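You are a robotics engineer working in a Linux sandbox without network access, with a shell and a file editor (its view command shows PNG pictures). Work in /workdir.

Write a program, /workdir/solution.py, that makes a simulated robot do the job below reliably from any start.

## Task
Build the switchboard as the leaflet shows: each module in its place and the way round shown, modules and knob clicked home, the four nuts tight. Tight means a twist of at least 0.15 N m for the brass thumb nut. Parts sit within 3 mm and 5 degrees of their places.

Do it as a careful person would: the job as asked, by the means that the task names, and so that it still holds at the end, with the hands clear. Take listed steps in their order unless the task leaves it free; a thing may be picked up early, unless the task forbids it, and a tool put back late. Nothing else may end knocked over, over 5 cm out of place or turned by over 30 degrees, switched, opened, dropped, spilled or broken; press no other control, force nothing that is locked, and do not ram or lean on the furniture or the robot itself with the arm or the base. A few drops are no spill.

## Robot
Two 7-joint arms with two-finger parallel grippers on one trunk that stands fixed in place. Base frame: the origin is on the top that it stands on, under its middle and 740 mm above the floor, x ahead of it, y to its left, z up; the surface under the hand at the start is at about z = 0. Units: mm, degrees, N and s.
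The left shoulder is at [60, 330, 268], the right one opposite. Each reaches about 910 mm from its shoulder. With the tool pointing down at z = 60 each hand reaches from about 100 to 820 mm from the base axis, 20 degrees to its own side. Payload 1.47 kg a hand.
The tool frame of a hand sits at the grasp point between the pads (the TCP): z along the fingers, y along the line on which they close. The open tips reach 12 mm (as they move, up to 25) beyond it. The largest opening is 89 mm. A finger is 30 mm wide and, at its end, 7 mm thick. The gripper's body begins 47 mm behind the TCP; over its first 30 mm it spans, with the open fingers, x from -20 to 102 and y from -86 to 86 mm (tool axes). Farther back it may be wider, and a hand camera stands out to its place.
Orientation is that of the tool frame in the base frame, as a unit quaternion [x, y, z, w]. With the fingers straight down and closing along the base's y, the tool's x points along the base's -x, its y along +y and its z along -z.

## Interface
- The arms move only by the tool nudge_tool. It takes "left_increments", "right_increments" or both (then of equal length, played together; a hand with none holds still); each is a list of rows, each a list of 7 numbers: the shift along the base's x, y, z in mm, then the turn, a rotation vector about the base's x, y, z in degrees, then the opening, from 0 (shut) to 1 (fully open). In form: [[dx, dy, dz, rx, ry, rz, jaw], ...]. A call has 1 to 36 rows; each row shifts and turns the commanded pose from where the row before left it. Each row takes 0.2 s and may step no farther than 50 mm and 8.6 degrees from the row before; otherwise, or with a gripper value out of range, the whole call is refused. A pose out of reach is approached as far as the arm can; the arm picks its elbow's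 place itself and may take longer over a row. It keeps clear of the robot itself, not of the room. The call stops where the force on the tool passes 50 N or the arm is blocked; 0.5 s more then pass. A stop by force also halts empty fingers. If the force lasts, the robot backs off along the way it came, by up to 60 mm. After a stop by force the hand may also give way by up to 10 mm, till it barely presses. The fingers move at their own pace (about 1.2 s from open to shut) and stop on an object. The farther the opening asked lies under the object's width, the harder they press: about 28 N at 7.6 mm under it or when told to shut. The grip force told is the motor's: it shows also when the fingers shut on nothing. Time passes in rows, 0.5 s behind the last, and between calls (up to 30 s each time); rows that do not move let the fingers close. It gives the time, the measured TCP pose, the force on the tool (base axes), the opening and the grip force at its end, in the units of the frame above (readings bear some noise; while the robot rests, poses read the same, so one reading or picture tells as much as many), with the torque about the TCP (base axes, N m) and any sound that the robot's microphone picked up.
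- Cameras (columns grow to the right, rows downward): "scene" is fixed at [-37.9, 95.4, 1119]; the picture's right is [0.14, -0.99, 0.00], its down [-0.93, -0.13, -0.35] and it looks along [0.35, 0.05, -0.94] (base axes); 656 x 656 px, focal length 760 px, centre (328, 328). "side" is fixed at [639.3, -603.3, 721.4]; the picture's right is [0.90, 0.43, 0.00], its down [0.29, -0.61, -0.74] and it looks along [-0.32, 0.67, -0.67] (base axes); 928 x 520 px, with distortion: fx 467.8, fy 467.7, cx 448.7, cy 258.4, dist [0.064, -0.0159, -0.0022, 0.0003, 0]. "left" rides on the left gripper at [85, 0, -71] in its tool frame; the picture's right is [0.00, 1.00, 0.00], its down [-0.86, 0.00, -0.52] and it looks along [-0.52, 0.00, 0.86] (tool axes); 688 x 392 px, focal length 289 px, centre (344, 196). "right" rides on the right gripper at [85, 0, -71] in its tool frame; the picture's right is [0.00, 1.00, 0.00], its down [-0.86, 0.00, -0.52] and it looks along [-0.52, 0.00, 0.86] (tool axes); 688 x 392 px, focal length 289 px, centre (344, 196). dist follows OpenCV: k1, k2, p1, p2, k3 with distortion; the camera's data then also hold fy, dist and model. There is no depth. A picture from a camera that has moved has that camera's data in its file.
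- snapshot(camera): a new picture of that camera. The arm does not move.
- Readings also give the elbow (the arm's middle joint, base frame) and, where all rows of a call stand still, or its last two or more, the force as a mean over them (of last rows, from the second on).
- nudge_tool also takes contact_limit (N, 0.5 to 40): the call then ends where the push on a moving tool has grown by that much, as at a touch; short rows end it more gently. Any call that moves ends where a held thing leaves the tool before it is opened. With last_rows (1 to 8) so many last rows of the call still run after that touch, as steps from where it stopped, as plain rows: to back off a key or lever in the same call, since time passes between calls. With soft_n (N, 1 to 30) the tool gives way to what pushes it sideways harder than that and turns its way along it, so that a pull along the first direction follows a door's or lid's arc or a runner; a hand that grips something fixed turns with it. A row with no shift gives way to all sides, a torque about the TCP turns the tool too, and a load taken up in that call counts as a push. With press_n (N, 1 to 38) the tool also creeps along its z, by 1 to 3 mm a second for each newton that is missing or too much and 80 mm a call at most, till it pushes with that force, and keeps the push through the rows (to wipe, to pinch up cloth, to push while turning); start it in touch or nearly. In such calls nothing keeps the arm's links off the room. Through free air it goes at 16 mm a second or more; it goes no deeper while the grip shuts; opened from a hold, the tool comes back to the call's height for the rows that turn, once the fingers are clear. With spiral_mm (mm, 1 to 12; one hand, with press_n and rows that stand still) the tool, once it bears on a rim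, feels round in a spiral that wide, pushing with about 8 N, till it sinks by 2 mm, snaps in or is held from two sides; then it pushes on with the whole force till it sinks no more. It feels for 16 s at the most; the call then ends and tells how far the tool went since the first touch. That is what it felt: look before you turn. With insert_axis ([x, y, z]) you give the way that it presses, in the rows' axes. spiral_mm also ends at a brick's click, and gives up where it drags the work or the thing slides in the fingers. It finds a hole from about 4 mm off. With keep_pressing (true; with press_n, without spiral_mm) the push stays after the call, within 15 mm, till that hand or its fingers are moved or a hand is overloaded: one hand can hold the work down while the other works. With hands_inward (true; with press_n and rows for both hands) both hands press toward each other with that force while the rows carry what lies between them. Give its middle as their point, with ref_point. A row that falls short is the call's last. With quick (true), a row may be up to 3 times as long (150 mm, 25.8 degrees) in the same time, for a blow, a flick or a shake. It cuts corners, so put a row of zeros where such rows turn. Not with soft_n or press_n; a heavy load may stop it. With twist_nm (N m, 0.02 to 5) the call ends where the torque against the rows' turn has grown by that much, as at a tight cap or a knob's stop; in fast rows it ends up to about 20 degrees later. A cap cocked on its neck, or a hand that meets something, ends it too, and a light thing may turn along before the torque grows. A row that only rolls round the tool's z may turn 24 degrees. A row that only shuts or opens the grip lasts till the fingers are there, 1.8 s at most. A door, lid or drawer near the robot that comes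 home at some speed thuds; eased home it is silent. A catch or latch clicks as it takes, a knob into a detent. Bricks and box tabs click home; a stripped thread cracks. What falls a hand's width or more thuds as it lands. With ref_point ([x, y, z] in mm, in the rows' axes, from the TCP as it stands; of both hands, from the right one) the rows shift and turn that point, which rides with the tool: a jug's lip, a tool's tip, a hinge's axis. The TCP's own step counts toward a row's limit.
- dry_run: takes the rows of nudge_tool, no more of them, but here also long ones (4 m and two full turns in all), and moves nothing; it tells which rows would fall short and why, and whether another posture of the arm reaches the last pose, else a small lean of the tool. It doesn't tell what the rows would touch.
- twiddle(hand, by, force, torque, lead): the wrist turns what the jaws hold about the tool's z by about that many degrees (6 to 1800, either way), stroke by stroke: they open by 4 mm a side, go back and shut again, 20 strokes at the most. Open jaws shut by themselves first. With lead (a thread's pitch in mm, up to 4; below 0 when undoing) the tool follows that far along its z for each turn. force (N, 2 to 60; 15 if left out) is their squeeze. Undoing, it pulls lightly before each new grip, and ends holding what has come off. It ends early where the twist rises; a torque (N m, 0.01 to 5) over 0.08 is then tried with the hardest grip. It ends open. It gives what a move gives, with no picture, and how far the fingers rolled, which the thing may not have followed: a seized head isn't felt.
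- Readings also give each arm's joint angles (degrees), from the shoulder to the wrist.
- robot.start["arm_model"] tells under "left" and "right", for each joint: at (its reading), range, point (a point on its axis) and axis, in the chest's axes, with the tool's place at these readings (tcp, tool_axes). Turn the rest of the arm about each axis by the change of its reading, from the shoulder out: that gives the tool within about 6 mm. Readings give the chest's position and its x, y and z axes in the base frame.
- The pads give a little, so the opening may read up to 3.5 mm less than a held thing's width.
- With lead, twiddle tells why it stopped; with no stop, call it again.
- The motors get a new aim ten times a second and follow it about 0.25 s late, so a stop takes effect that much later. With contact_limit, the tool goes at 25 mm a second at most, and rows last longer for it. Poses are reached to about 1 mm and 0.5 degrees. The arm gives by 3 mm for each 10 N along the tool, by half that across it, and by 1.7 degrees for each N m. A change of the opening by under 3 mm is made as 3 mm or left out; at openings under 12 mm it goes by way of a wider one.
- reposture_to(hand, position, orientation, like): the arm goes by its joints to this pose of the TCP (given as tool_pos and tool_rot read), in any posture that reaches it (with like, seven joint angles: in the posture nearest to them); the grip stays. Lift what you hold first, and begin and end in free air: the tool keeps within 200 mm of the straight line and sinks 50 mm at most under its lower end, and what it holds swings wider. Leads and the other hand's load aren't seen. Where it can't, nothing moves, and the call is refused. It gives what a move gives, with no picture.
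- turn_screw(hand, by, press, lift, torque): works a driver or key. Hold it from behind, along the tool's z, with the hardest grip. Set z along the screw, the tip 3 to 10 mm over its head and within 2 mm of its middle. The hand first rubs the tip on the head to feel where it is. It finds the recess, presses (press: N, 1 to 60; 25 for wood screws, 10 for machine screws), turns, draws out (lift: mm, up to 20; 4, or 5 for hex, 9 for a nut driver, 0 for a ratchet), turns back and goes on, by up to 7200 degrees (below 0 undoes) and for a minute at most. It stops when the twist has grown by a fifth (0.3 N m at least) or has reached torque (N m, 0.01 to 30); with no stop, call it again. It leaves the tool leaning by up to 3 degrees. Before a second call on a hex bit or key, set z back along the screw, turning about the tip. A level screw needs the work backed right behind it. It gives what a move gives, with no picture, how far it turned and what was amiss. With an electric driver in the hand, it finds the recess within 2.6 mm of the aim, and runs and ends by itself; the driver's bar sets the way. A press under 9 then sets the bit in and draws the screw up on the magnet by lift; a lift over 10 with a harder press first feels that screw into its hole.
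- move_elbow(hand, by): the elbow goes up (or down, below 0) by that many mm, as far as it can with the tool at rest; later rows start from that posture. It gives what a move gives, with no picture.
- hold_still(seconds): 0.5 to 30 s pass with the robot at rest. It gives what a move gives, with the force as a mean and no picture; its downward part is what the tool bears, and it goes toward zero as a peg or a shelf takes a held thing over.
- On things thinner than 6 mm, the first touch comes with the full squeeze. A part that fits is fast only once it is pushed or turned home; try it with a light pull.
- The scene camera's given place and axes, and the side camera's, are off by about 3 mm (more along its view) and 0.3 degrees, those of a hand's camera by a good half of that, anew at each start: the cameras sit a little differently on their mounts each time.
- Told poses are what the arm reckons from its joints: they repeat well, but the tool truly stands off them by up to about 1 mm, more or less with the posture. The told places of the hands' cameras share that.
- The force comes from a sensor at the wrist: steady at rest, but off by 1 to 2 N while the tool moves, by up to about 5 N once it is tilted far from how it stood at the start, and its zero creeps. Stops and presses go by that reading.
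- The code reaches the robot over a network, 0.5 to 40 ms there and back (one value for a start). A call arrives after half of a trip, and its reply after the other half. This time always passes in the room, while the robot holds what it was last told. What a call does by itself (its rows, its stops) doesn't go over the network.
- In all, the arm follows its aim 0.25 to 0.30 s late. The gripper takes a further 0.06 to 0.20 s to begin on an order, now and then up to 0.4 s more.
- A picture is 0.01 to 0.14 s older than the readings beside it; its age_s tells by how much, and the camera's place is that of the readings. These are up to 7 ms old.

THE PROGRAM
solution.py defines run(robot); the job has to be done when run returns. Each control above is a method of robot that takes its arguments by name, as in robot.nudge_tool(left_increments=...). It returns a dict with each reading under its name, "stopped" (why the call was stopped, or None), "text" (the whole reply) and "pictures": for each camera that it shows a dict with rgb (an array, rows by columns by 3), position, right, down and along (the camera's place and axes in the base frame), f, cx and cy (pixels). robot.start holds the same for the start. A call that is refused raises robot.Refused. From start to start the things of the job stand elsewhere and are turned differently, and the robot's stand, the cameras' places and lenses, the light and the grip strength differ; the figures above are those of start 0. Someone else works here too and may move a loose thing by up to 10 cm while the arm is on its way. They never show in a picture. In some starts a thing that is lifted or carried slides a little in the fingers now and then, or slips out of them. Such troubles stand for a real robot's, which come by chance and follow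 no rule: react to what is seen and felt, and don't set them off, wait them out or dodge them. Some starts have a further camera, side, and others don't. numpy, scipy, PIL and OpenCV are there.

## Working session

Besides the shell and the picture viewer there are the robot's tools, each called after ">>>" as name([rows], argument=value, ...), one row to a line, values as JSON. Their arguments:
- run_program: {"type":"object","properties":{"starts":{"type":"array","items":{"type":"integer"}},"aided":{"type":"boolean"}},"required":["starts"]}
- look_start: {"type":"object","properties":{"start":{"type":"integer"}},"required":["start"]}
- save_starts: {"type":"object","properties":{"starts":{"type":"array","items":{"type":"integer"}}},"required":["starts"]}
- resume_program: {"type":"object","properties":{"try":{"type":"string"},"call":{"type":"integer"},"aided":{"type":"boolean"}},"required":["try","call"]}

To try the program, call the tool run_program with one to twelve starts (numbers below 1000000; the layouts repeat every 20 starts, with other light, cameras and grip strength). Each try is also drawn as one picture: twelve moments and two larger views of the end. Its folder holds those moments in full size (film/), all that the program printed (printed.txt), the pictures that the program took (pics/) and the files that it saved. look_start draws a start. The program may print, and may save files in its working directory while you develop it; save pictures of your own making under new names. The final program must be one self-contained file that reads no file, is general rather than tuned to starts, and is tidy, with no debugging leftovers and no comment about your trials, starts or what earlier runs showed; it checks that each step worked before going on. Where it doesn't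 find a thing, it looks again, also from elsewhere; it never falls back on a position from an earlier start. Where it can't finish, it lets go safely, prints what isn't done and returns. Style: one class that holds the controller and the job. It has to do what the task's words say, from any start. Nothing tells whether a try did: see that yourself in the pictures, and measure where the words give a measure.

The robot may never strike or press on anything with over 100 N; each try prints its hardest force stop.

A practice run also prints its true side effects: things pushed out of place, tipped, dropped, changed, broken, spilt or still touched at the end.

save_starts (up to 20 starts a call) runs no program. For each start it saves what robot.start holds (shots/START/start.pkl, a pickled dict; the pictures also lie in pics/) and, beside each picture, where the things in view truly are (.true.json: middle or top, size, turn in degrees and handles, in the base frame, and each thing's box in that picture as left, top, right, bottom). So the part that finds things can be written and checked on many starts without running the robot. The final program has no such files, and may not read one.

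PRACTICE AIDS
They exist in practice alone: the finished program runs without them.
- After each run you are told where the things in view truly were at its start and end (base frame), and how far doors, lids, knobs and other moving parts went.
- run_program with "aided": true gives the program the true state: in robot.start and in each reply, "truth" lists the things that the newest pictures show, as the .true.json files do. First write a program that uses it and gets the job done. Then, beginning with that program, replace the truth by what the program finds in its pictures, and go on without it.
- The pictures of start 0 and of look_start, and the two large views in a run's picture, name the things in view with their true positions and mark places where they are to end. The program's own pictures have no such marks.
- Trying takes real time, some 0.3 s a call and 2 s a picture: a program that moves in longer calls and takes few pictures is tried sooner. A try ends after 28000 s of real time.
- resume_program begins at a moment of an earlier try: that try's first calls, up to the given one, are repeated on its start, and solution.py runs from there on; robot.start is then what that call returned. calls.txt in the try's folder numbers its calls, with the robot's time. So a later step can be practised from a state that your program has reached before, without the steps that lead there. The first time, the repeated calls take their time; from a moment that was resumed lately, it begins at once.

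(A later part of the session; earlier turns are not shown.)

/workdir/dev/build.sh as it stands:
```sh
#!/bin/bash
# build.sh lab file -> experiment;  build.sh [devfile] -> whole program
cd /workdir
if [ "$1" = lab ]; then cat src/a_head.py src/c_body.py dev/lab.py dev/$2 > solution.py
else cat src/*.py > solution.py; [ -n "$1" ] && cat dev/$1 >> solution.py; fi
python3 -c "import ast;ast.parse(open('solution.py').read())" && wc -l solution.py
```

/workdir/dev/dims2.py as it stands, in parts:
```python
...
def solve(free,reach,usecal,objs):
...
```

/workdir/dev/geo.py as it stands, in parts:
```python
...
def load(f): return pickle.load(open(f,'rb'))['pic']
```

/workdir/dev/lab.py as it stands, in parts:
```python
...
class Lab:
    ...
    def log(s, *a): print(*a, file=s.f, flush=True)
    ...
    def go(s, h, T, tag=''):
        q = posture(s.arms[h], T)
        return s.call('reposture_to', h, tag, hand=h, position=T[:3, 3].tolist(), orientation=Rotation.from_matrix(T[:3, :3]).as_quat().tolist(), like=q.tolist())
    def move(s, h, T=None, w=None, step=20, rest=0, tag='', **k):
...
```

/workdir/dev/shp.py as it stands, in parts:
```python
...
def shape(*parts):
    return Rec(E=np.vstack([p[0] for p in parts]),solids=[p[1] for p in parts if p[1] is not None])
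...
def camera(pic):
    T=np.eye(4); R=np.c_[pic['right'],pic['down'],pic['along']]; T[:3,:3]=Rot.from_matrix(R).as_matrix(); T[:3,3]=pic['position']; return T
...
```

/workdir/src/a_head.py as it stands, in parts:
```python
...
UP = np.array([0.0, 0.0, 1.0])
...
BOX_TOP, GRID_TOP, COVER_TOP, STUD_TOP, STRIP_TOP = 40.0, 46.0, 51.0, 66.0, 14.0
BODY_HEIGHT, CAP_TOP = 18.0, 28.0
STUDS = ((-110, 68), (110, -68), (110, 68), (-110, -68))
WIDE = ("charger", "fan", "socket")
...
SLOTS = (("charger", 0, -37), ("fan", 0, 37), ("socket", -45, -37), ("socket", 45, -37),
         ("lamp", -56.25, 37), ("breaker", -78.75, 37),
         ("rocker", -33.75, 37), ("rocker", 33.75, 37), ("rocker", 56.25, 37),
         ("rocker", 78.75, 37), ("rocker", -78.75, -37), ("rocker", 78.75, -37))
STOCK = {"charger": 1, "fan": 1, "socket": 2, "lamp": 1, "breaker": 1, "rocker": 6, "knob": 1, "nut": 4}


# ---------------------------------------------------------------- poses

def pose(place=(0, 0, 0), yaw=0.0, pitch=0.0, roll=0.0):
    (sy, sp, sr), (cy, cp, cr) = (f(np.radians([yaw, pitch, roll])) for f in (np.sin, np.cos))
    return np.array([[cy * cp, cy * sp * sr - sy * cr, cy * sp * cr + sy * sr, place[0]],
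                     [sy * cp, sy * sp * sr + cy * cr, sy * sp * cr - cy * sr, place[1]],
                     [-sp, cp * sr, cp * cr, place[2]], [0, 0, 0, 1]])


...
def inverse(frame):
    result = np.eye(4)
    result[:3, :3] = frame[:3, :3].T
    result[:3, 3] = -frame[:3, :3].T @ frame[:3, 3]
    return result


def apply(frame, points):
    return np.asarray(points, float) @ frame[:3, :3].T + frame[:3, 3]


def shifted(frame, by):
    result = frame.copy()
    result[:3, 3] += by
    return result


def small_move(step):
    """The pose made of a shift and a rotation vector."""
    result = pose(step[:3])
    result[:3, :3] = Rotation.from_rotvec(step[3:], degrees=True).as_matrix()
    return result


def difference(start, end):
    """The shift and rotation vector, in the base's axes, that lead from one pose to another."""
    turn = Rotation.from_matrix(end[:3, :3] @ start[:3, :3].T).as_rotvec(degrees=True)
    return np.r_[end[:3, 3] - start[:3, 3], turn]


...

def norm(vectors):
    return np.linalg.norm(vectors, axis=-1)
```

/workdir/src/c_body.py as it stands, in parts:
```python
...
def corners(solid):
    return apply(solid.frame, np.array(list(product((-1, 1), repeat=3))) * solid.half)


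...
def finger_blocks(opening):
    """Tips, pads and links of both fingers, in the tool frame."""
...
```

```bash
cd /workdir
cat > src/b1_shapes.py <<'E'


# ---------------------------------------------------------------- shapes

def oblong(width, height, x=0.0, y=0.0):
    return np.array([[-1, -1], [1, -1], [1, 1], [-1, 1]]) * [width / 2, height / 2] + [x, y]


def disc(diameter, x=0.0, y=0.0):
    angles = np.linspace(0, 2 * np.pi, 16, endpoint=False)
    return np.c_[np.cos(angles), np.sin(angles)] * diameter * 0.507 + [x, y]


def ring(outline, height):
    return np.c_[outline, np.full(len(outline), height)]


def edge_rows(start, end, faces, spacing, smooth=False):
    """Points along an edge, each with the edge's way and the normals of the two faces that meet there."""
    count = max(1, round(norm(end - start) / spacing))
    return [np.r_[start + (end - start) * (i + 0.5) / count, unit(end - start), faces[0], faces[1], smooth]
            for i in range(count)]


def face_rows(polygon, normal, material, spacing):
    """Points all over a face, each with the face's normal, its share of the area and its material."""
    axes = np.array([unit(polygon[1] - polygon[0]), unit(np.cross(normal, polygon[1] - polygon[0]))])
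    flat = (polygon - polygon[0]) @ axes.T
    low, size = flat.min(0), np.ptp(flat, axis=0)
    counts = np.ceil(size / spacing).astype(int)
    cells = low + (np.argwhere(np.ones(counts)) + 0.5) * size / counts
    return [np.r_[polygon[0] + cell @ axes, normal, np.prod(size / counts), MATERIALS.index(material)]
            for cell in cells[within(flat, cells)]]


def within(outline, points):
    sides, offsets = np.roll(outline, -1, 0) - outline, points[:, None] - outline
    return (sides[:, 0] * offsets[..., 1] >= sides[:, 1] * offsets[..., 0]).all(1)


def prism(outline, bottom, top, material, top_outline=None, spacing=2.0):
    """A convex solid between two level outlines."""
    low, high = ring(outline, bottom), ring(outline if top_outline is None else top_outline, top)
    sides = unit(np.cross(low - np.roll(low, 1, 0), high - low))
    edges, faces = [], face_rows(high, UP, material, spacing) + face_rows(low[::-1], -UP, material, spacing)
    for i, side in enumerate(sides):
        edges += edge_rows(high[i - 1], high[i], (UP, side), spacing) + edge_rows(low[i - 1], low[i], (-UP, side), spacing)
        edges += edge_rows(low[i - 1], high[i - 1], (sides[i - 1], side), spacing, smooth=len(sides) > 4)
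        faces += face_rows(np.array([low[i - 1], low[i], high[i], high[i - 1]]), side, material, spacing)
    planes = np.c_[np.vstack([sides, UP, -UP]), -np.r_[(sides * low).sum(1), top, -bottom]]
    return Record(edges=np.array(edges), faces=np.array(faces), solids=[planes], corners=np.vstack([low, high]))


def marked(shape, outlines, height, material=None, spacing=2.0):
    """The shape with patches of another material on its top; without a material they are openings."""
    edges, faces = list(shape.edges), shape.faces.copy()
    for outline in outlines:
        border = ring(outline, height)
        edges += [row for i in range(len(border)) for row in edge_rows(border[i - 1], border[i], (UP, UP), spacing)]
        inside = within(outline, faces[:, :2]) & (np.abs(faces[:, 2] - height) < 0.01)
        if material:
            faces[inside, 7] = MATERIALS.index(material)
        else:
            faces = faces[~inside]
    return Record(edges=np.array(edges), faces=faces, solids=shape.solids, corners=shape.corners)


def moved(shape, frame):
    def carry(rows, vectors):
        turned = [rows[:, 3 * i:3 * i + 3] @ frame[:3, :3].T for i in range(1, vectors + 1)]
        return np.hstack([apply(frame, rows[:, :3]), *turned, rows[:, 3 * vectors + 3:]])
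    return Record(edges=carry(shape.edges, 3), faces=carry(shape.faces, 1), corners=apply(frame, shape.corners),
                  solids=[planes @ inverse(frame) for planes in shape.solids])


def joined(*shapes):
    solids = [planes for shape in shapes for planes in shape.solids]
    faces = np.vstack([shape.faces for shape in shapes])
    outside = faces[:, :3] + 0.1 * faces[:, 3:6]
    faces = faces[np.all([(outside @ planes[:, :3].T + planes[:, 3]).max(1) > 0 for planes in solids], axis=0)]
    return Record(edges=np.vstack([shape.edges for shape in shapes]), solids=solids,
                  faces=np.random.default_rng(0).permutation(faces), corners=np.vstack([s.corners for s in shapes]))


def module_shape(kind):
    body, cap = (41.1, 44.4) if kind in WIDE else (18.7, 22)
    colour = {"charger": "grey", "fan": "blue", "lamp": "red", "breaker": "black"}.get(kind, "white")
    face = prism(oblong(cap, 44.6), BODY_HEIGHT, CAP_TOP, colour)
    parts = [prism(oblong(body - 4.6, 33.8), 0, 3, "black", oblong(body, 38.4)),
             prism(oblong(body, 38.4), 3, BODY_HEIGHT, "black")]
    if kind == "charger":
        face = marked(face, [oblong(13.2, 5.35, 0, y) for y in (-9.2, 9.2)], CAP_TOP, "black")
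    elif kind == "socket":
        pins = (8, 0, 9.5), (5.25, -10.2, -2.6), (5.25, 10.2, -2.6), (6.6, -9.45, -13.6), (6.6, 9.45, -13.6)
        face = marked(face, [disc(*pin) for pin in pins], CAP_TOP, "black")
    elif kind == "fan":
        parts.append(prism(disc(5.8), CAP_TOP, 37, "grey"))
    elif kind == "lamp":
        parts.append(prism(disc(14), CAP_TOP, 32, "red", disc(8)))
    elif kind == "breaker":
        parts.append(prism(oblong(11.3, 7.7, 0, -9), CAP_TOP, 35, "orange"))
    else:
        paddle = marked(prism(oblong(18.2, 40.3), -4, 0, "white"), [oblong(10, 4, 0, 14.5)], 0, "red")
        parts.append(moved(paddle, pose((0, 0, 30.5), roll=-4)))
    return joined(face, *parts)


@lru_cache(None)
def shape_of(kind):
    holes = [disc(5.6, *stud) for stud in STUDS]
    if kind == "knob":
        return joined(prism(disc(26), 0, 14.2, "black"), prism(disc(26), 14.2, 16, "black", disc(22.5)))
    if kind == "nut":
        head = marked(prism(disc(22), 10.5, NUT_TOP, "brass"), [disc(4.9)], NUT_TOP, "black")
        return joined(prism(disc(14.8), 0, 10.5, "brass"), head)
    if kind == "studs":
        return joined(*(prism(disc(4.6, *stud), BOX_TOP, STUD_TOP - 1.5, "brass") for stud in STUDS))
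    if kind == "box":
        return joined(marked(prism(oblong(*PLATE), 0, BOX_TOP, "wood", spacing=5), [oblong(194.4, 138.6)], BOX_TOP, spacing=5),
                      shape_of("studs"))
    if kind == "grid":
        slots = [oblong(41.85 if module in WIDE else 19.35, 39.3, x, y) for module, x, y in SLOTS]
        return joined(marked(prism(oblong(*PLATE), 0, GRID_TOP - BOX_TOP, "slate", spacing=5), slots + holes, GRID_TOP - BOX_TOP, spacing=5))
    if kind == "cover":
        windows = [oblong(181, 46.3, 0, y) for y in (-37, 37)]
        return joined(marked(prism(oblong(*PLATE), 0, COVER_TOP - GRID_TOP, "beige", spacing=5), windows + holes, COVER_TOP - GRID_TOP, spacing=5))
    if kind == "leaflet":
        return joined(prism(oblong(160, 420, 80), 0, 267, "paper", oblong(6, 420, 157), spacing=15))
    return module_shape(kind)
E
python3 - <<'E'
s=open('/workdir/src/a_head.py').read()
s=s.replace('''def norm(vectors):
    return np.linalg.norm(vectors, axis=-1)
''','''def norm(vectors):
    return np.linalg.norm(vectors, axis=-1)


def unit(vectors):
    return vectors / (norm(vectors)[..., None] + 1e-12)
''').replace('BODY_HEIGHT, CAP_TOP = 18.0, 28.0','BODY_HEIGHT, CAP_TOP, KNOB_TOP, NUT_TOP = 18.0, 28.0, 16.0, 22.0\nPLATE = (250.0, 170.0)')
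s=s.replace('''"knob": 1, "nut": 4}
''','''"knob": 1, "nut": 4}

COLOURS = {"mat": 0, "black": 0, "white": 0, "grey": 0, "blue": 0, "red": 0, "orange": 0, "brass": 0, "wood": 0, "slate": 0, "beige": 0, "paper": 0}
MATERIALS = tuple(COLOURS)
''')
open('/workdir/src/a_head.py','w').write(s)
E
cat > src/b2_edges.py <<'E'


# ---------------------------------------------------------------- fitting shapes to edges in pictures

def make_view(picture, mount):
    told = pose(picture["position"])
    told[:3, :3] = Rotation.from_matrix(np.c_[picture["right"], picture["down"], picture["along"]]).as_matrix()
    light = np.log(cv2.GaussianBlur(picture["rgb"].astype(np.float32), (0, 0), 0.6) + 12)
    usable = np.pad(np.ones(np.subtract(light.shape[:2], 6), np.uint8), 3)
    return Record(told=told, camera=told @ mount, focal=picture["f"], light=light, usable=usable,
                  centre=np.array([picture["cx"], picture["cy"]]) - 0.5)


def project(view, points):
    """The pixels of points that are given in the camera's own frame."""
    return points[..., :2] / points[..., 2:].clip(1) * view.focal + view.centre


def pixel_index(view, pixels):
    """Rows and columns for looking pixels up; those outside the picture land on its unusable border."""
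    rows, columns = view.usable.shape
    return (pixels[..., 1] + 0.5).clip(0, rows - 1).astype(int), (pixels[..., 0] + 0.5).clip(0, columns - 1).astype(int)


def silhouette(view, points, margin):
    """The mask of the convex body with these corners, widened by so many pixels."""
    points, mask = apply(inverse(view.camera), points), np.zeros_like(view.usable)
    ahead, behind = points[points[:, 2] >= 15], points[points[:, 2] < 15, None]
    if len(ahead):
        cuts = ahead + (behind - ahead) * (ahead[:, 2:] - 15) / (ahead[:, 2:] - behind[..., 2:])
        hull = cv2.convexHull(project(view, np.vstack([ahead, *cuts])).round().astype(np.int32))
        cv2.fillConvexPoly(mask, hull, 1)
        cv2.polylines(mask, [hull], True, 1, 2 * margin + 1)
    return mask > 0


def in_sight(shape, points, eye):
    """Which of the points on a shape aren't hidden from the eye by the shape itself."""
    rays, clear = unit(eye - points), np.ones(len(points), bool)
    for planes in shape.solids:
        gap, rate = -(points @ planes[:, :3].T + planes[:, 3] + 0.05), rays @ planes[:, :3].T + 1e-9
        enter, leave = np.where(rate < 0, gap / rate, 0.1).max(1), np.where(rate > 0, gap / rate, 1e9).min(1)
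        clear &= enter.clip(0.1) >= leave
    return clear


def seen_edges(view, shape, frame):
    """The visible edge points of a shape at this pose in the camera's frame, their pixels and normals."""
    eye, edges = inverse(frame)[:3, 3], shape.edges
    first, second = (((eye - edges[:, :3]) * edges[:, i:i + 3]).sum(1) > 0 for i in (6, 9))
    pixels = project(view, apply(frame, edges[:, :3]))
    keep = np.where(edges[:, 12] > 0, first != second, first | second) & (view.usable[pixel_index(view, pixels)] > 0)
    keep[keep] = in_sight(shape, edges[keep, :3], eye)
    edges, pixels = edges[keep], pixels[keep]
    along = unit(project(view, apply(frame, edges[:, :3] + 0.1 * edges[:, 3:6])) - pixels)
    return edges[:, :3], pixels, along[:, ::-1] * [1, -1]


def edge_profiles(view, pixels, normals, reach):
    """How sharply the picture changes across each edge point, in quarter pixels from -reach to reach."""
    offsets = np.arange(-4 * reach - 3, 4 * reach + 4)[:, None] / 4
    colours = 0
    for aside in (-1, 0, 1):
        at = ((pixels + aside * normals[:, ::-1] * [1, -1])[:, None] + offsets * normals[:, None]).astype(np.float32)
        colours = colours + cv2.remap(view.light, at[..., 0], at[..., 1], cv2.INTER_CUBIC, borderMode=cv2.BORDER_REPLICATE) / 3
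    colours = np.exp(colours)
    return 2 * norm(colours[:, 6:] - colours[:, :-6]) / (colours[:, 6:] + colours[:, :-6]).mean(2).clip(40) ** 0.5 / 12


def measure_edges(views, shape, placing, values, spread, reach):
    """Edge profiles in all views, and how far each edge point moves across itself with each value."""
    profiles, rates = [np.zeros((0, 8 * reach + 1))], [np.zeros((0, len(values)))]
    for view in views:
        points, pixels, normals = seen_edges(view, shape, placing(view, values))
        if len(points):
            profiles.append(edge_profiles(view, pixels, normals, reach))
            moves = [project(view, apply(placing(view, values + step), points)) - pixels for step in np.diag(spread) / 100]
            rates.append((np.array(moves) * normals).sum(2).T * 100)
    return np.vstack(profiles), np.vstack(rates)


def best_shift(profiles, rates):
    """The change of the values, within one spread each, that lays most edge points on edges."""
    random, best = np.random.default_rng(0), np.zeros((1, rates.shape[1]))
    strength, rows = np.tanh(profiles), np.arange(len(profiles))
    for width in (1, 0.35, 0.15):
        tries = np.vstack([best, (best + random.uniform(-width, width, (900 // len(best), *best.shape)).clip(-1, 1)).reshape(-1, best.shape[1])])
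        columns = (4 * tries @ rates.T + profiles.shape[1] / 2).clip(0, profiles.shape[1] - 1).astype(int)
        best = tries[np.argsort(-strength[rows, columns].mean(1))[:12]]
    return best[0]


def align(views, shape, placing, spread, search=True):
    """Fits the values of placing(view, values), which gives the shape's pose in a view's camera frame.

    Returns them with the share of the visible edge points that lie on an edge, and their number.
    """
    values, spread = np.zeros(len(spread)), np.array(spread, float)
    if search:
        profiles, rates = measure_edges(views, shape, placing, values, spread, 16)
        values += best_shift(profiles, rates) * spread if len(rates) else 0
    for reach in (3, 2, 2):
        profiles, rates = measure_edges(views, shape, placing, values, spread, reach)
        if len(rates) < 12:
            return values, 0.0, 0
        offsets, rows = np.arange(1 - 4 * reach, 4 * reach) / 4, np.arange(len(rates))
        before, middle, after = profiles[:, :-2], profiles[:, 1:-1], profiles[:, 2:]
        peaks = ((middle >= before) & (middle > after)) * middle
        i = (np.sqrt(peaks) * np.exp(-(offsets / reach) ** 2)).argmax(1)
        found = offsets[i] + ((before - after) / (before - 2 * middle + after).clip(None, -1e-6))[rows, i].clip(-1, 1) / 8
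        trust, step = np.tanh(peaks[rows, i] / EDGE_STRENGTH) ** 2, np.zeros(len(values))
        for _ in range(5):
            weights = trust / (1 + ((found - rates @ step) / (0.25 * reach)) ** 2)
            step = np.linalg.solve((rates.T * weights) @ rates + np.eye(len(values)), (rates.T * weights) @ found - values / spread)
        values += step * spread
    return values, float(np.mean(trust * np.exp(-((found - rates @ step) / 0.9) ** 2))), len(rates)


def slid(frame, values):
    """The pose shifted over the table and turned about the upright."""
    return shifted(pose(yaw=values[2]) @ shifted(frame, -frame[:3, 3]), frame[:3, 3] + [values[0], values[1], 0])


def fit_on_table(views, shape, frame, spread):
    values, quality, count = align(views, shape, lambda view, v: inverse(view.camera) @ slid(frame, v), spread)
    return slid(frame, values), quality, count


def fit_mount(views, shape, frame):
    """How a hand's camera truly sits on its mount, from views of one thing with the hand turned."""
    values, quality, _ = align(views, shape, lambda view, v: inverse(view.camera @ small_move(v[3:])) @ slid(frame, v),
                               (2, 2, 0.5, 2, 2, 4, 0.25, 0.25, 0.25), search=False)
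    return slid(frame, values), small_move(values[3:]), quality
E
sed -i 's/^MATERIALS = tuple(COLOURS)/MATERIALS = tuple(COLOURS)\nEDGE_STRENGTH = 0.25/' src/a_head.py
cat > dev/sol.py <<'E'
import glob,pickle,time,sys,os
exec(''.join(open(f).read() for f in sorted(glob.glob('/workdir/src/*.py'))))
np.set_printoptions(suppress=True,linewidth=200,precision=2)
NAMES={'wooden':'box','module':'grid','cover':'cover','rocker':'rocker','five-pin':'socket','trip':'breaker','fan':'fan','pilot':'lamp','charging':'charger','regulator':'knob'}
def true_frame(t):
    k=NAMES[t['name'].split()[0]]; x,y,z=t['centre']
    if t['tilt']>45:
        zc=17.5 if k=='breaker' else 16
        return k,pose((x,y,8.72+zc*.122),t['yaw'],-83)@pose((0,0,-zc))
    return k,pose((x,y,14 if k in('grid','cover') else 0),t['yaw'])
def blind(view,tool,w):
    for b in finger_blocks(w): view.usable[silhouette(view,apply(tool,corners(b)),4)]=0
def draw(view,items,gamma=.7,scale=1):
    im=(255*((np.exp(view.light)-12).clip(0,255)/255)**gamma).astype(np.uint8)[:,:,::-1].copy(); im[view.usable==0,2]=im[view.usable==0,2]//2+60
    im=cv2.resize(im,None,fx=scale,fy=scale,interpolation=cv2.INTER_CUBIC)
    for S,T in items:
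        for q in seen_edges(view,S,inverse(view.camera)@T)[1]: cv2.circle(im,tuple(np.round(((q+.5)*scale-.5)*8).astype(int)),5,(255,255,0),-1,cv2.LINE_AA,3)
    return im
def sheet(ims,cols,out='/workdir/pics/a.png'):
    H=max(i.shape[0] for i in ims);W=max(i.shape[1] for i in ims)
    ims=[cv2.copyMakeBorder(i,0,H-i.shape[0],0,W-i.shape[1],0) for i in ims]
    while len(ims)%cols: ims.append(ims[0]*0)
    cv2.imwrite(out,np.vstack([np.hstack(ims[i:i+cols]) for i in range(0,len(ims),cols)]))
E
cat > dev/t1.py <<'E'
from sol import *
out={}
for f in sorted(glob.glob('/workdir/runs/00[67]*/data.pkl')):
    d=pickle.load(open(f,'rb')); things=[true_frame(t) for t in d['truth']]; m={}
    for h,k in(('left','grid'),('right','cover')):
        T=T0=[t for t in things if t[0]==k][0][1]; M=np.eye(4); t0=time.time()
        vs=[]
        for v in d['views']:
            if v['hand']==h and v['tag']=='cal': w=make_view(v['pic'],M); blind(w,v['tool'],89); vs.append(w)
        if not vs: continue
        qs=[]
        for i in range(4):
            T,D,q=fit_mount(vs,shape_of(k),T); M=M@D; qs.append(q)
            for w in vs: w.camera=w.told@M
        print(f.split('/')[-2],h,len(vs),difference(np.eye(4),M),difference(T0,T)[[0,1,5]],np.round(qs,2),round(time.time()-t0,1)); m[h]=M
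    out[f]=m
pickle.dump(out,open('/workdir/dev/mounts.pkl','wb'))
sheet([draw(w,[(shape_of(k),T)]) for w in vs],2)
E
cd dev && python3 t1.py
```

```text
006_start21 left 3 [-0.14 -0.83 -1.64 -0.07  0.08 -0.07] [ 0.83 -0.56 -0.04] [0.71 0.71 0.71 0.71] 0.2
006_start21 right 3 [-1.45 -0.21  1.96 -0.08 -0.16 -0.12] [ 0.81 -0.69  0.12] [0.85 0.85 0.85 0.85] 0.2
006_start24 left 3 [0.18 0.86 0.31 0.33 0.   0.2 ] [0.8  0.62 0.21] [0.55 0.56 0.56 0.55] 0.1
006_start24 right 3 [ 0.09  0.76  1.23 -0.11 -0.02 -0.16] [ 1.    0.86 -0.22] [0.9 0.9 0.9 0.9] 0.1
007_start110 left 3 [ 0.51 -0.25 -0.42  0.06 -0.11  0.05] [-1.    0.19  0.42] [0.59 0.59 0.59 0.59] 0.2
007_start110 right 3 [-1.94  0.2  -2.82  0.22  0.08  0.07] [-0.24 -1.03 -0.04] [0.97 0.97 0.97 0.97] 0.1
007_start13 left 3 [ 0.94  0.68 -3.    0.02 -0.04 -0.04] [ 0.1   0.66 -0.03] [0.62 0.62 0.62 0.62] 0.2
007_start13 right 3 [ 0.63 -0.33 -0.45 -0.11  0.01 -0.06] [ 1.2   0.83 -0.2 ] [0.94 0.94 0.94 0.94] 0.1
007_start2 left 3 [-0.89 -0.85  0.89  0.01 -0.13 -0.02] [ 0.04  1.13 -0.13] [0.68 0.68 0.68 0.68] 0.1
007_start2 right 3 [ 0.04  1.34  1.19  0.16 -0.18 -0.03] [-0.64  0.41  0.41] [0.94 0.94 0.94 0.94] 0.1
007_start29 left 3 [-2.17 -1.19  1.94  0.01 -0.12  0.  ] [-0.25  0.3  -0.04] [0.55 0.61 0.61 0.61] 0.1
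007_start29 right 3 [-0.66 -1.81 -0.14 -0.03  0.01 -0.06] [-1.68  0.13 -0.27] [0.81 0.81 0.81 0.81] 0.1
007_start3 left 3 [ 0.63  0.8  -1.6  -0.01  0.02  0.  ] [-0.88  1.1   0.42] [0.69 0.69 0.69 0.69] 0.1
007_start3 right 3 [-0.82  1.69 -0.09  0.16 -0.01  0.13] [-1.24  0.56  0.37] [0.96 0.96 0.96 0.96] 0.1
007_start37 left 3 [-0.04  0.88 -3.85  0.19 -0.1  -0.02] [0.61 0.17 0.17] [0.41 0.41 0.41 0.41] 0.2
007_start37 right 3 [0.61 0.61 0.68 0.36 0.2  0.07] [0.62 0.52 0.03] [0.94 0.94 0.94 0.94] 0.1
007_start47 left 3 [ 1.9  -1.11  2.19 -0.18 -0.04  0.02] [ 1.76 -0.57  0.39] [0.68 0.68 0.68 0.68] 0.1
007_start47 right 3 [-0.1  -0.55 -4.21  0.02 -0.07 -0.1 ] [ 1.76 -0.49 -0.52] [0.93 0.93 0.93 0.93] 0.1
007_start55 left 3 [-2.81  0.54  1.95  0.28  0.07  0.23] [ 0.35 -1.02  0.39] [0.46 0.46 0.45 0.54] 0.2
007_start55 right 3 [ 0.19 -0.5  -1.01  0.01  0.11 -0.01] [ 0.56 -0.46 -0.32] [0.92 0.92 0.92 0.92] 0.1
007_start72 left 3 [-1.6   0.29  3.15  0.05  0.04 -0.08] [-0.97 -0.83 -0.21] [0.7 0.7 0.7 0.7] 0.1
007_start72 right 3 [ 1.35  0.88 -0.76  0.24 -0.08 -0.22] [-1.04 -1.42 -0.55] [0.93 0.93 0.93 0.93] 0.1
007_start99 left 3 [ 0.63  0.44 -1.23 -0.05  0.16  0.07] [-0.12 -0.17  0.03] [0.65 0.65 0.65 0.65] 0.1
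007_start99 right 3 [ 0.7  -0.83  1.67 -0.04 -0.09 -0.12] [-0.86 -0.17 -0.08] [0.91 0.91 0.91 0.91] 0.1
```

```bash
cd /workdir/dev && cat > t2.py <<'E'
from sol import *
mounts=pickle.load(open('mounts.pkl','rb')); rows=[]; ims=[]; errs=[]
for fi,f in enumerate(sorted(mounts)):
    d=pickle.load(open(f,'rb')); things=[true_frame(t) for t in d['truth']]
    for vi,v in enumerate(d['views']):
        w=make_view(v['pic'],mounts[f][v['hand']]); blind(w,v['tool'],89); raw=np.exp(w.light)-12
        occ=np.zeros(w.usable.shape,bool)
        for k,T in things:
            S=shape_of(k); occ|=silhouette(w,apply(T,S.corners),8)
            if v['tag']=='hover' and norm(T[:3,3]-w.camera[:3,3])>300: continue
            T2,q,n=fit_on_table([w],S,T,(2.5,2.5,2 if k not in('box','grid','cover') else .7))
            if n<40: continue
            errs.append((k,v['tag'],T[2,2]<.5,q,*difference(T,T2)[[0,1,5]]))
            F=inverse(w.camera)@T2; eye=inverse(F)[:3,3]; fa=S.faces; cs=(unit(eye-fa[:,:3])*fa[:,3:6]).sum(1); fa=fa[cs>.3]; fa=fa[in_sight(S,fa[:,:3],eye)]
            ix=pixel_index(w,project(w,apply(F,fa[:,:3]))); ok=w.usable[ix]>0
            if q>.3:
                for m in np.unique(fa[ok,7]):
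                    sel=np.flatnonzero(ok&(fa[:,7]==m))[:60]
                    rows+=[(fi,v['hand']=='left',vi,m,ix[0][i],ix[1][i]) for i in sel]
            if v['tag']=='hover' and fi in(2,3,4) and norm(T[:2,3]-v['tool'][:2,3])<70:
                c=project(w,apply(F,(0,0,14))).round().astype(int); ims.append(draw(w,[(S,T2)],scale=2)[max(0,2*c[1]-100):2*c[1]+100,2*c[0]-100:2*c[0]+100])
        ys,xs=np.random.randint(0,392,1500),np.random.randint(0,688,1500)
        ray=np.c_[(xs-344)/w.focal,(ys-196)/w.focal,np.ones(1500)]@w.camera[:3,:3].T; P=w.camera[:3,3]-ray*w.camera[2,3]/ray[:,2:]
        yc=np.mean([T[1,3] for k,T in things if k in('grid','cover')])
        ok=(ray[:,2]<0)&(P[:,0]>130)&(P[:,0]<520)&(abs(P[:,1]-yc)<560)&~occ[ys,xs]&(w.usable[ys,xs]>0)
        rows+=[(fi,v['hand']=='left',vi,0,y,x) for y,x in zip(ys[ok][:200],xs[ok][:200])]
pickle.dump(np.array(rows,int),open('labels.pkl','wb'))
for k in sorted({e[:3] for e in errs}):
    E=np.array([e[3:] for e in errs if e[:3]==k]); print(k,len(E),'q',np.percentile(E[:,0],[5,50]),'err',np.percentile(abs(E[:,1:]),[50,95],axis=0).ravel())
sheet(ims[:24],6)
E
python3 t2.py
```

```text
('box', 'cal', np.False_) 48 q [0.53 0.63] err [0.66 0.75 0.26 2.09 1.71 0.68]
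('box', 'hover', np.False_) 11 q [0.46 0.58] err [1.11 0.7  0.22 1.77 1.22 0.59]
('box', 'survey', np.False_) 81 q [0.48 0.62] err [0.53 0.56 0.27 2.09 1.63 0.56]
('breaker', 'cal', np.True_) 22 q [0.45 0.63] err [0.73 1.02 0.3  3.64 2.06 0.95]
('breaker', 'hover', np.True_) 18 q [0.47 0.72] err [0.94 0.51 0.2  1.99 1.26 0.63]
('breaker', 'survey', np.True_) 31 q [0.45 0.66] err [0.7  0.66 0.26 2.04 1.78 0.99]
('charger', 'cal', np.False_) 19 q [0.67 0.77] err [1.1  0.91 0.31 2.46 1.86 0.84]
('charger', 'hover', np.False_) 22 q [0.52 0.7 ] err [1.14 0.72 0.33 1.77 1.61 0.53]
('charger', 'survey', np.False_) 48 q [0.66 0.82] err [1.1  0.87 0.31 2.46 2.19 0.73]
('cover', 'cal', np.False_) 45 q [0.76 0.93] err [0.93 0.61 0.25 1.79 2.37 0.54]
('cover', 'hover', np.False_) 10 q [0.81 0.91] err [1.36 0.26 0.29 1.76 1.05 0.5 ]
('cover', 'survey', np.False_) 67 q [0.64 0.9 ] err [1.1  0.43 0.25 2.01 1.62 0.51]
('fan', 'cal', np.False_) 27 q [0.66 0.77] err [0.77 0.63 0.28 2.12 2.13 0.68]
('fan', 'hover', np.False_) 25 q [0.53 0.65] err [0.79 0.62 0.19 1.65 1.71 0.47]
('fan', 'survey', np.False_) 61 q [0.56 0.73] err [0.88 0.83 0.3  2.09 2.42 0.85]
('grid', 'cal', np.False_) 38 q [0.54 0.66] err [0.81 0.66 0.19 1.73 2.54 0.44]
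('grid', 'hover', np.False_) 12 q [0.59 0.74] err [0.91 0.7  0.25 1.85 1.3  0.52]
('grid', 'survey', np.False_) 67 q [0.55 0.72] err [0.67 0.78 0.22 1.76 1.58 0.46]
('knob', 'cal', np.False_) 24 q [0.63 0.73] err [0.57 0.95 0.09 2.03 3.07 0.24]
('knob', 'hover', np.False_) 24 q [0.49 0.66] err [0.68 0.73 0.22 1.46 1.75 0.82]
('knob', 'survey', np.False_) 61 q [0.64 0.75] err [0.6  0.77 0.07 1.65 2.07 0.23]
('lamp', 'cal', np.False_) 2 q [0.62 0.69] err [1.27 3.16 0.72 1.31 3.63 0.74]
('lamp', 'cal', np.True_) 19 q [0.59 0.66] err [1.02 1.   0.22 2.6  3.21 0.5 ]
('lamp', 'hover', np.False_) 2 q [0.56 0.59] err [0.1  1.38 0.73 0.15 1.74 0.77]
('lamp', 'hover', np.True_) 23 q [0.49 0.68] err [1.02 0.48 0.29 1.83 1.17 0.65]
('lamp', 'survey', np.False_) 6 q [0.68 0.77] err [0.8  1.12 0.45 1.65 1.5  0.72]
('lamp', 'survey', np.True_) 46 q [0.55 0.69] err [0.8  0.51 0.31 1.74 1.8  0.95]
('rocker', 'cal', np.False_) 3 q [0.6  0.72] err [0.43 1.79 0.26 0.66 2.16 0.5 ]
('rocker', 'cal', np.True_) 118 q [0.47 0.65] err [1.13 1.04 0.27 2.56 2.42 0.85]
('rocker', 'hover', np.False_) 3 q [0.65 0.73] err [0.17 1.43 0.17 0.65 2.77 0.24]
('rocker', 'hover', np.True_) 130 q [0.5  0.69] err [0.94 0.7  0.23 2.06 2.11 0.62]
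('rocker', 'survey', np.False_) 6 q [0.55 0.72] err [0.36 1.63 0.12 1.   2.87 0.9 ]
('rocker', 'survey', np.True_) 284 q [0.53 0.69] err [0.85 0.77 0.28 1.81 2.38 0.75]
('socket', 'cal', np.False_) 41 q [0.64 0.75] err [1.01 1.05 0.32 2.58 2.23 0.84]
('socket', 'hover', np.False_) 43 q [0.42 0.71] err [0.89 0.6  0.27 2.56 2.28 0.82]
('socket', 'survey', np.False_) 92 q [0.58 0.78] err [0.71 0.73 0.29 1.89 1.91 0.7 ]
```

View /workdir/pics/a.png

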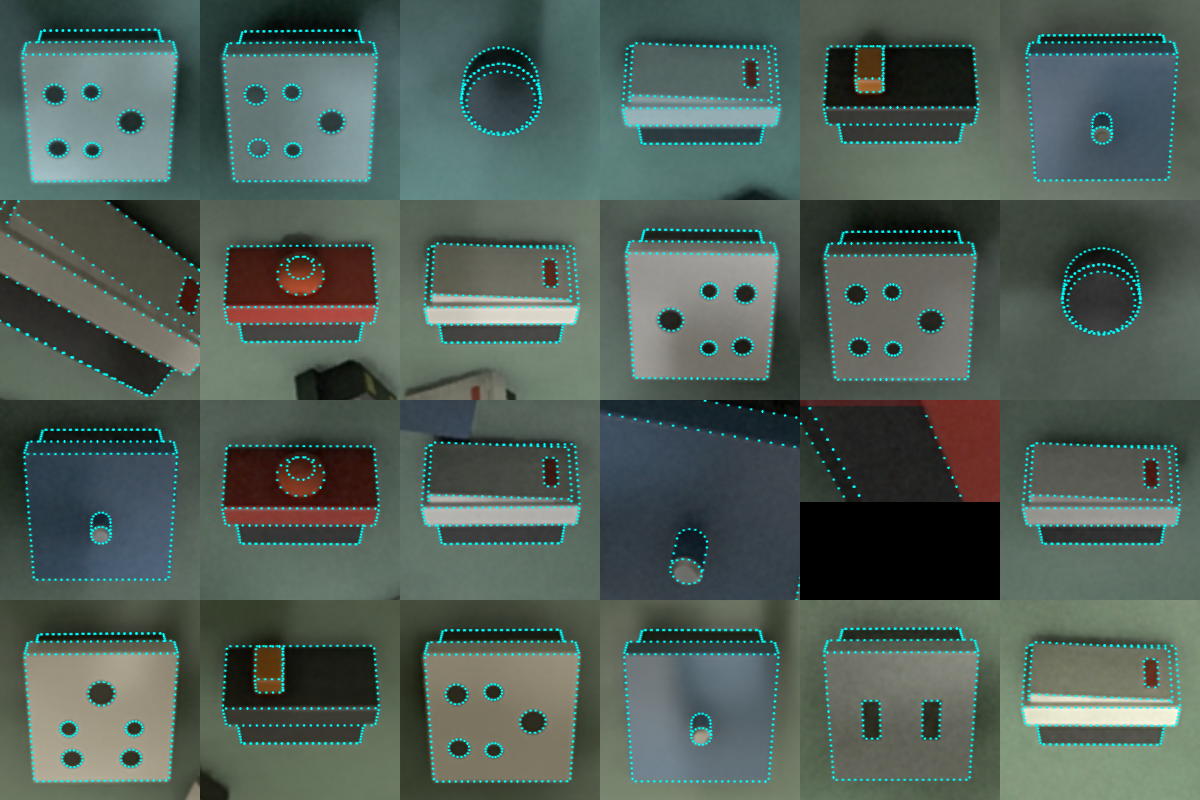

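```bash
cd /workdir/dev && cat > t3.py <<'E'
from sol import *
mounts=pickle.load(open('mounts.pkl','rb')); L=pickle.load(open('labels.pkl','rb')); out=[]
for fi,f in enumerate(sorted(mounts)):
    d=pickle.load(open(f,'rb'))
    for hand in(0,1):
        Lh=L[(L[:,0]==fi)&(L[:,1]==hand)]; lights={}
        for vi in np.unique(Lh[:,2]): lights[vi]=np.log(cv2.GaussianBlur(d['views'][vi]['pic']['rgb'].astype(np.float32),(0,0),.8)+4)
        px=np.array([lights[r[2]][r[4],r[5]] for r in Lh]); ref=np.median(px[Lh[:,3]==0]-px[Lh[:,3]==0].mean(1,keepdims=True),0)
        wh=px[Lh[:,3]==2]; wh=np.median(wh-wh.mean(1,keepdims=True),0)
        print(f.split('/')[-2],hand,'mat',ref,round(np.exp(np.median(px[Lh[:,3]==0]))),'white',wh,'rel',wh-ref)
        for vi,l in lights.items():
            l=l-ref; u=l[...,0]-l[...,2]; v=l[...,1]-(l[...,0]+l[...,2])/2; b=l.mean(2)
            m=np.exp(-.5*((u/.08)**2+(v/.05)**2)).astype(np.float32)+1e-4
            sm=lambda a:cv2.resize(cv2.GaussianBlur(cv2.resize(a.astype(np.float32),None,fx=.125,fy=.125,interpolation=cv2.INTER_AREA),(0,0),4),a.shape[::-1])
            loc=sm(m*b)/sm(m)
            r=Lh[Lh[:,2]==vi]; ix=(r[:,4],r[:,5]); out.append(np.c_[r[:,3],u[ix],v[ix],(b-loc)[ix],b[ix]])
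X=np.vstack(out); pickle.dump(X,open('feat.pkl','wb'))
ims=[]
for m,n in enumerate(MATERIALS):
    x=X[X[:,0]==m,1:]
    if not len(x): continue
    print(n,len(x),'med',np.median(x,0),'p10',np.percentile(x,10,0),'p90',np.percentile(x,90,0))
E
python3 t3.py
```

```text
006_start21 0 mat [-0.06  0.12 -0.05] 93 white [ 0.03  0.02 -0.05] rel [ 0.1 -0.1  0. ]
006_start21 1 mat [-0.07  0.13 -0.06] 88 white [ 0.03  0.04 -0.08] rel [ 0.1  -0.09 -0.01]
006_start24 0 mat [-0.04  0.13 -0.08] 93 white [ 0.05  0.03 -0.09] rel [ 0.09 -0.1  -0.  ]
006_start24 1 mat [-0.05  0.13 -0.08] 87 white [ 0.04  0.04 -0.09] rel [ 0.09 -0.09 -0.01]
007_start110 0 mat [-0.05  0.12 -0.06] 85 white [ 0.04  0.03 -0.08] rel [ 0.1  -0.09 -0.01]
007_start110 1 mat [-0.28  0.16  0.11] 82 white [-0.16  0.06  0.1 ] rel [ 0.12 -0.11 -0.01]
007_start13 0 mat [-0.09  0.12 -0.03] 74 white [ 0.01  0.02 -0.03] rel [ 0.1  -0.1  -0.01]
007_start13 1 mat [-0.09  0.11 -0.02] 81 white [ 0.01  0.   -0.02] rel [ 0.1 -0.1 -0. ]
007_start2 0 mat [-0.04  0.15 -0.11] 104 white [ 0.05  0.05 -0.1 ] rel [ 0.09 -0.1   0.01]
007_start2 1 mat [-0.01  0.14 -0.13] 90 white [ 0.08  0.03 -0.12] rel [ 0.09 -0.1   0.01]
007_start29 0 mat [-0.06  0.14 -0.08] 106 white [ 0.03  0.04 -0.08] rel [ 0.1 -0.1 -0. ]
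007_start29 1 mat [-0.11  0.16 -0.04] 87 white [-0.01  0.05 -0.05] rel [ 0.1 -0.1 -0. ]
007_start3 0 mat [-0.16  0.13  0.02] 80 white [-0.05  0.03  0.02] rel [ 0.11 -0.1  -0.01]
007_start3 1 mat [-0.13  0.13 -0.  ] 67 white [-0.02  0.03 -0.01] rel [ 0.11 -0.11 -0.01]
007_start37 0 mat [ 0.    0.14 -0.14] 88 white [ 0.09  0.04 -0.13] rel [ 0.09 -0.1   0.01]
007_start37 1 mat [ 0.02  0.14 -0.16] 82 white [ 0.11  0.04 -0.15] rel [ 0.09 -0.11  0.01]
007_start47 0 mat [-0.04  0.14 -0.09] 89 white [ 0.06  0.03 -0.09] rel [ 0.1 -0.1  0. ]
007_start47 1 mat [-0.08  0.15 -0.07] 91 white [ 0.02  0.04 -0.06] rel [ 0.1  -0.11  0.  ]
007_start55 0 mat [-0.08  0.15 -0.06] 103 white [ 0.01  0.05 -0.06] rel [ 0.1 -0.1 -0. ]
007_start55 1 mat [-0.03  0.13 -0.1 ] 81 white [ 0.06  0.02 -0.09] rel [ 0.09 -0.11  0.01]
007_start72 0 mat [-0.07  0.13 -0.06] 82 white [ 0.02  0.03 -0.06] rel [ 0.1 -0.1 -0. ]
007_start72 1 mat [-0.06  0.13 -0.08] 82 white [ 0.04  0.03 -0.08] rel [ 0.1 -0.1 -0. ]
007_start99 0 mat [-0.14  0.13  0.01] 85 white [-0.03  0.03  0.  ] rel [ 0.11 -0.1  -0.01]
007_start99 1 mat [-0.11  0.13 -0.01] 85 white [-0.01  0.03 -0.03] rel [ 0.1  -0.09 -0.01]
mat 51200 med [-0.    0.    0.03  4.47] p10 [-0.02 -0.02 -0.06  4.02] p90 [0.03 0.02 0.1  4.7 ]
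black 67355 med [ 0.05 -0.08 -0.73  3.54] p10 [-0.01 -0.17 -1.67  2.58] p90 [ 0.17  0.06 -0.24  4.18]
white 40598 med [ 0.1  -0.15  0.7   4.99] p10 [ 0.07 -0.17 -0.16  4.17] p90 [ 0.15 -0.08  0.95  5.35]
grey 8058 med [ 0.   -0.15  0.16  4.47] p10 [-0.67 -0.17 -0.45  3.76] p90 [ 0.04 -0.08  0.55  4.91]
blue 6432 med [-0.55 -0.14  0.17  4.55] p10 [-0.64 -0.17 -0.58  3.69] p90 [-0.33 -0.04  0.4   4.82]
red 7792 med [ 1.02 -0.44 -0.38  4.02] p10 [ 0.44 -0.62 -1.02  3.32] p90 [ 1.46 -0.22  0.03  4.54]
orange 2037 med [ 1.31 -0.06 -0.3   3.82] p10 [ 0.81 -0.16 -0.92  3.16] p90 [1.73 0.07 0.2  4.45]
brass 6925 med [ 1.2   0.14 -0.29  4.07] p10 [ 0.77 -0.02 -0.69  3.57] p90 [1.61 0.33 0.25 4.67]
wood 8310 med [ 0.63 -0.17 -0.31  3.97] p10 [ 0.28 -0.22 -1.16  3.09] p90 [ 0.83 -0.02  0.2   4.57]
slate 7020 med [-0.   -0.17  0.21  4.39] p10 [-0.02 -0.18 -0.09  3.82] p90 [ 0.04 -0.14  0.5   4.6 ]
beige 7270 med [ 0.34 -0.1   0.71  5.12] p10 [ 0.29 -0.11  0.53  4.66] p90 [ 0.39 -0.08  0.87  5.32]
```

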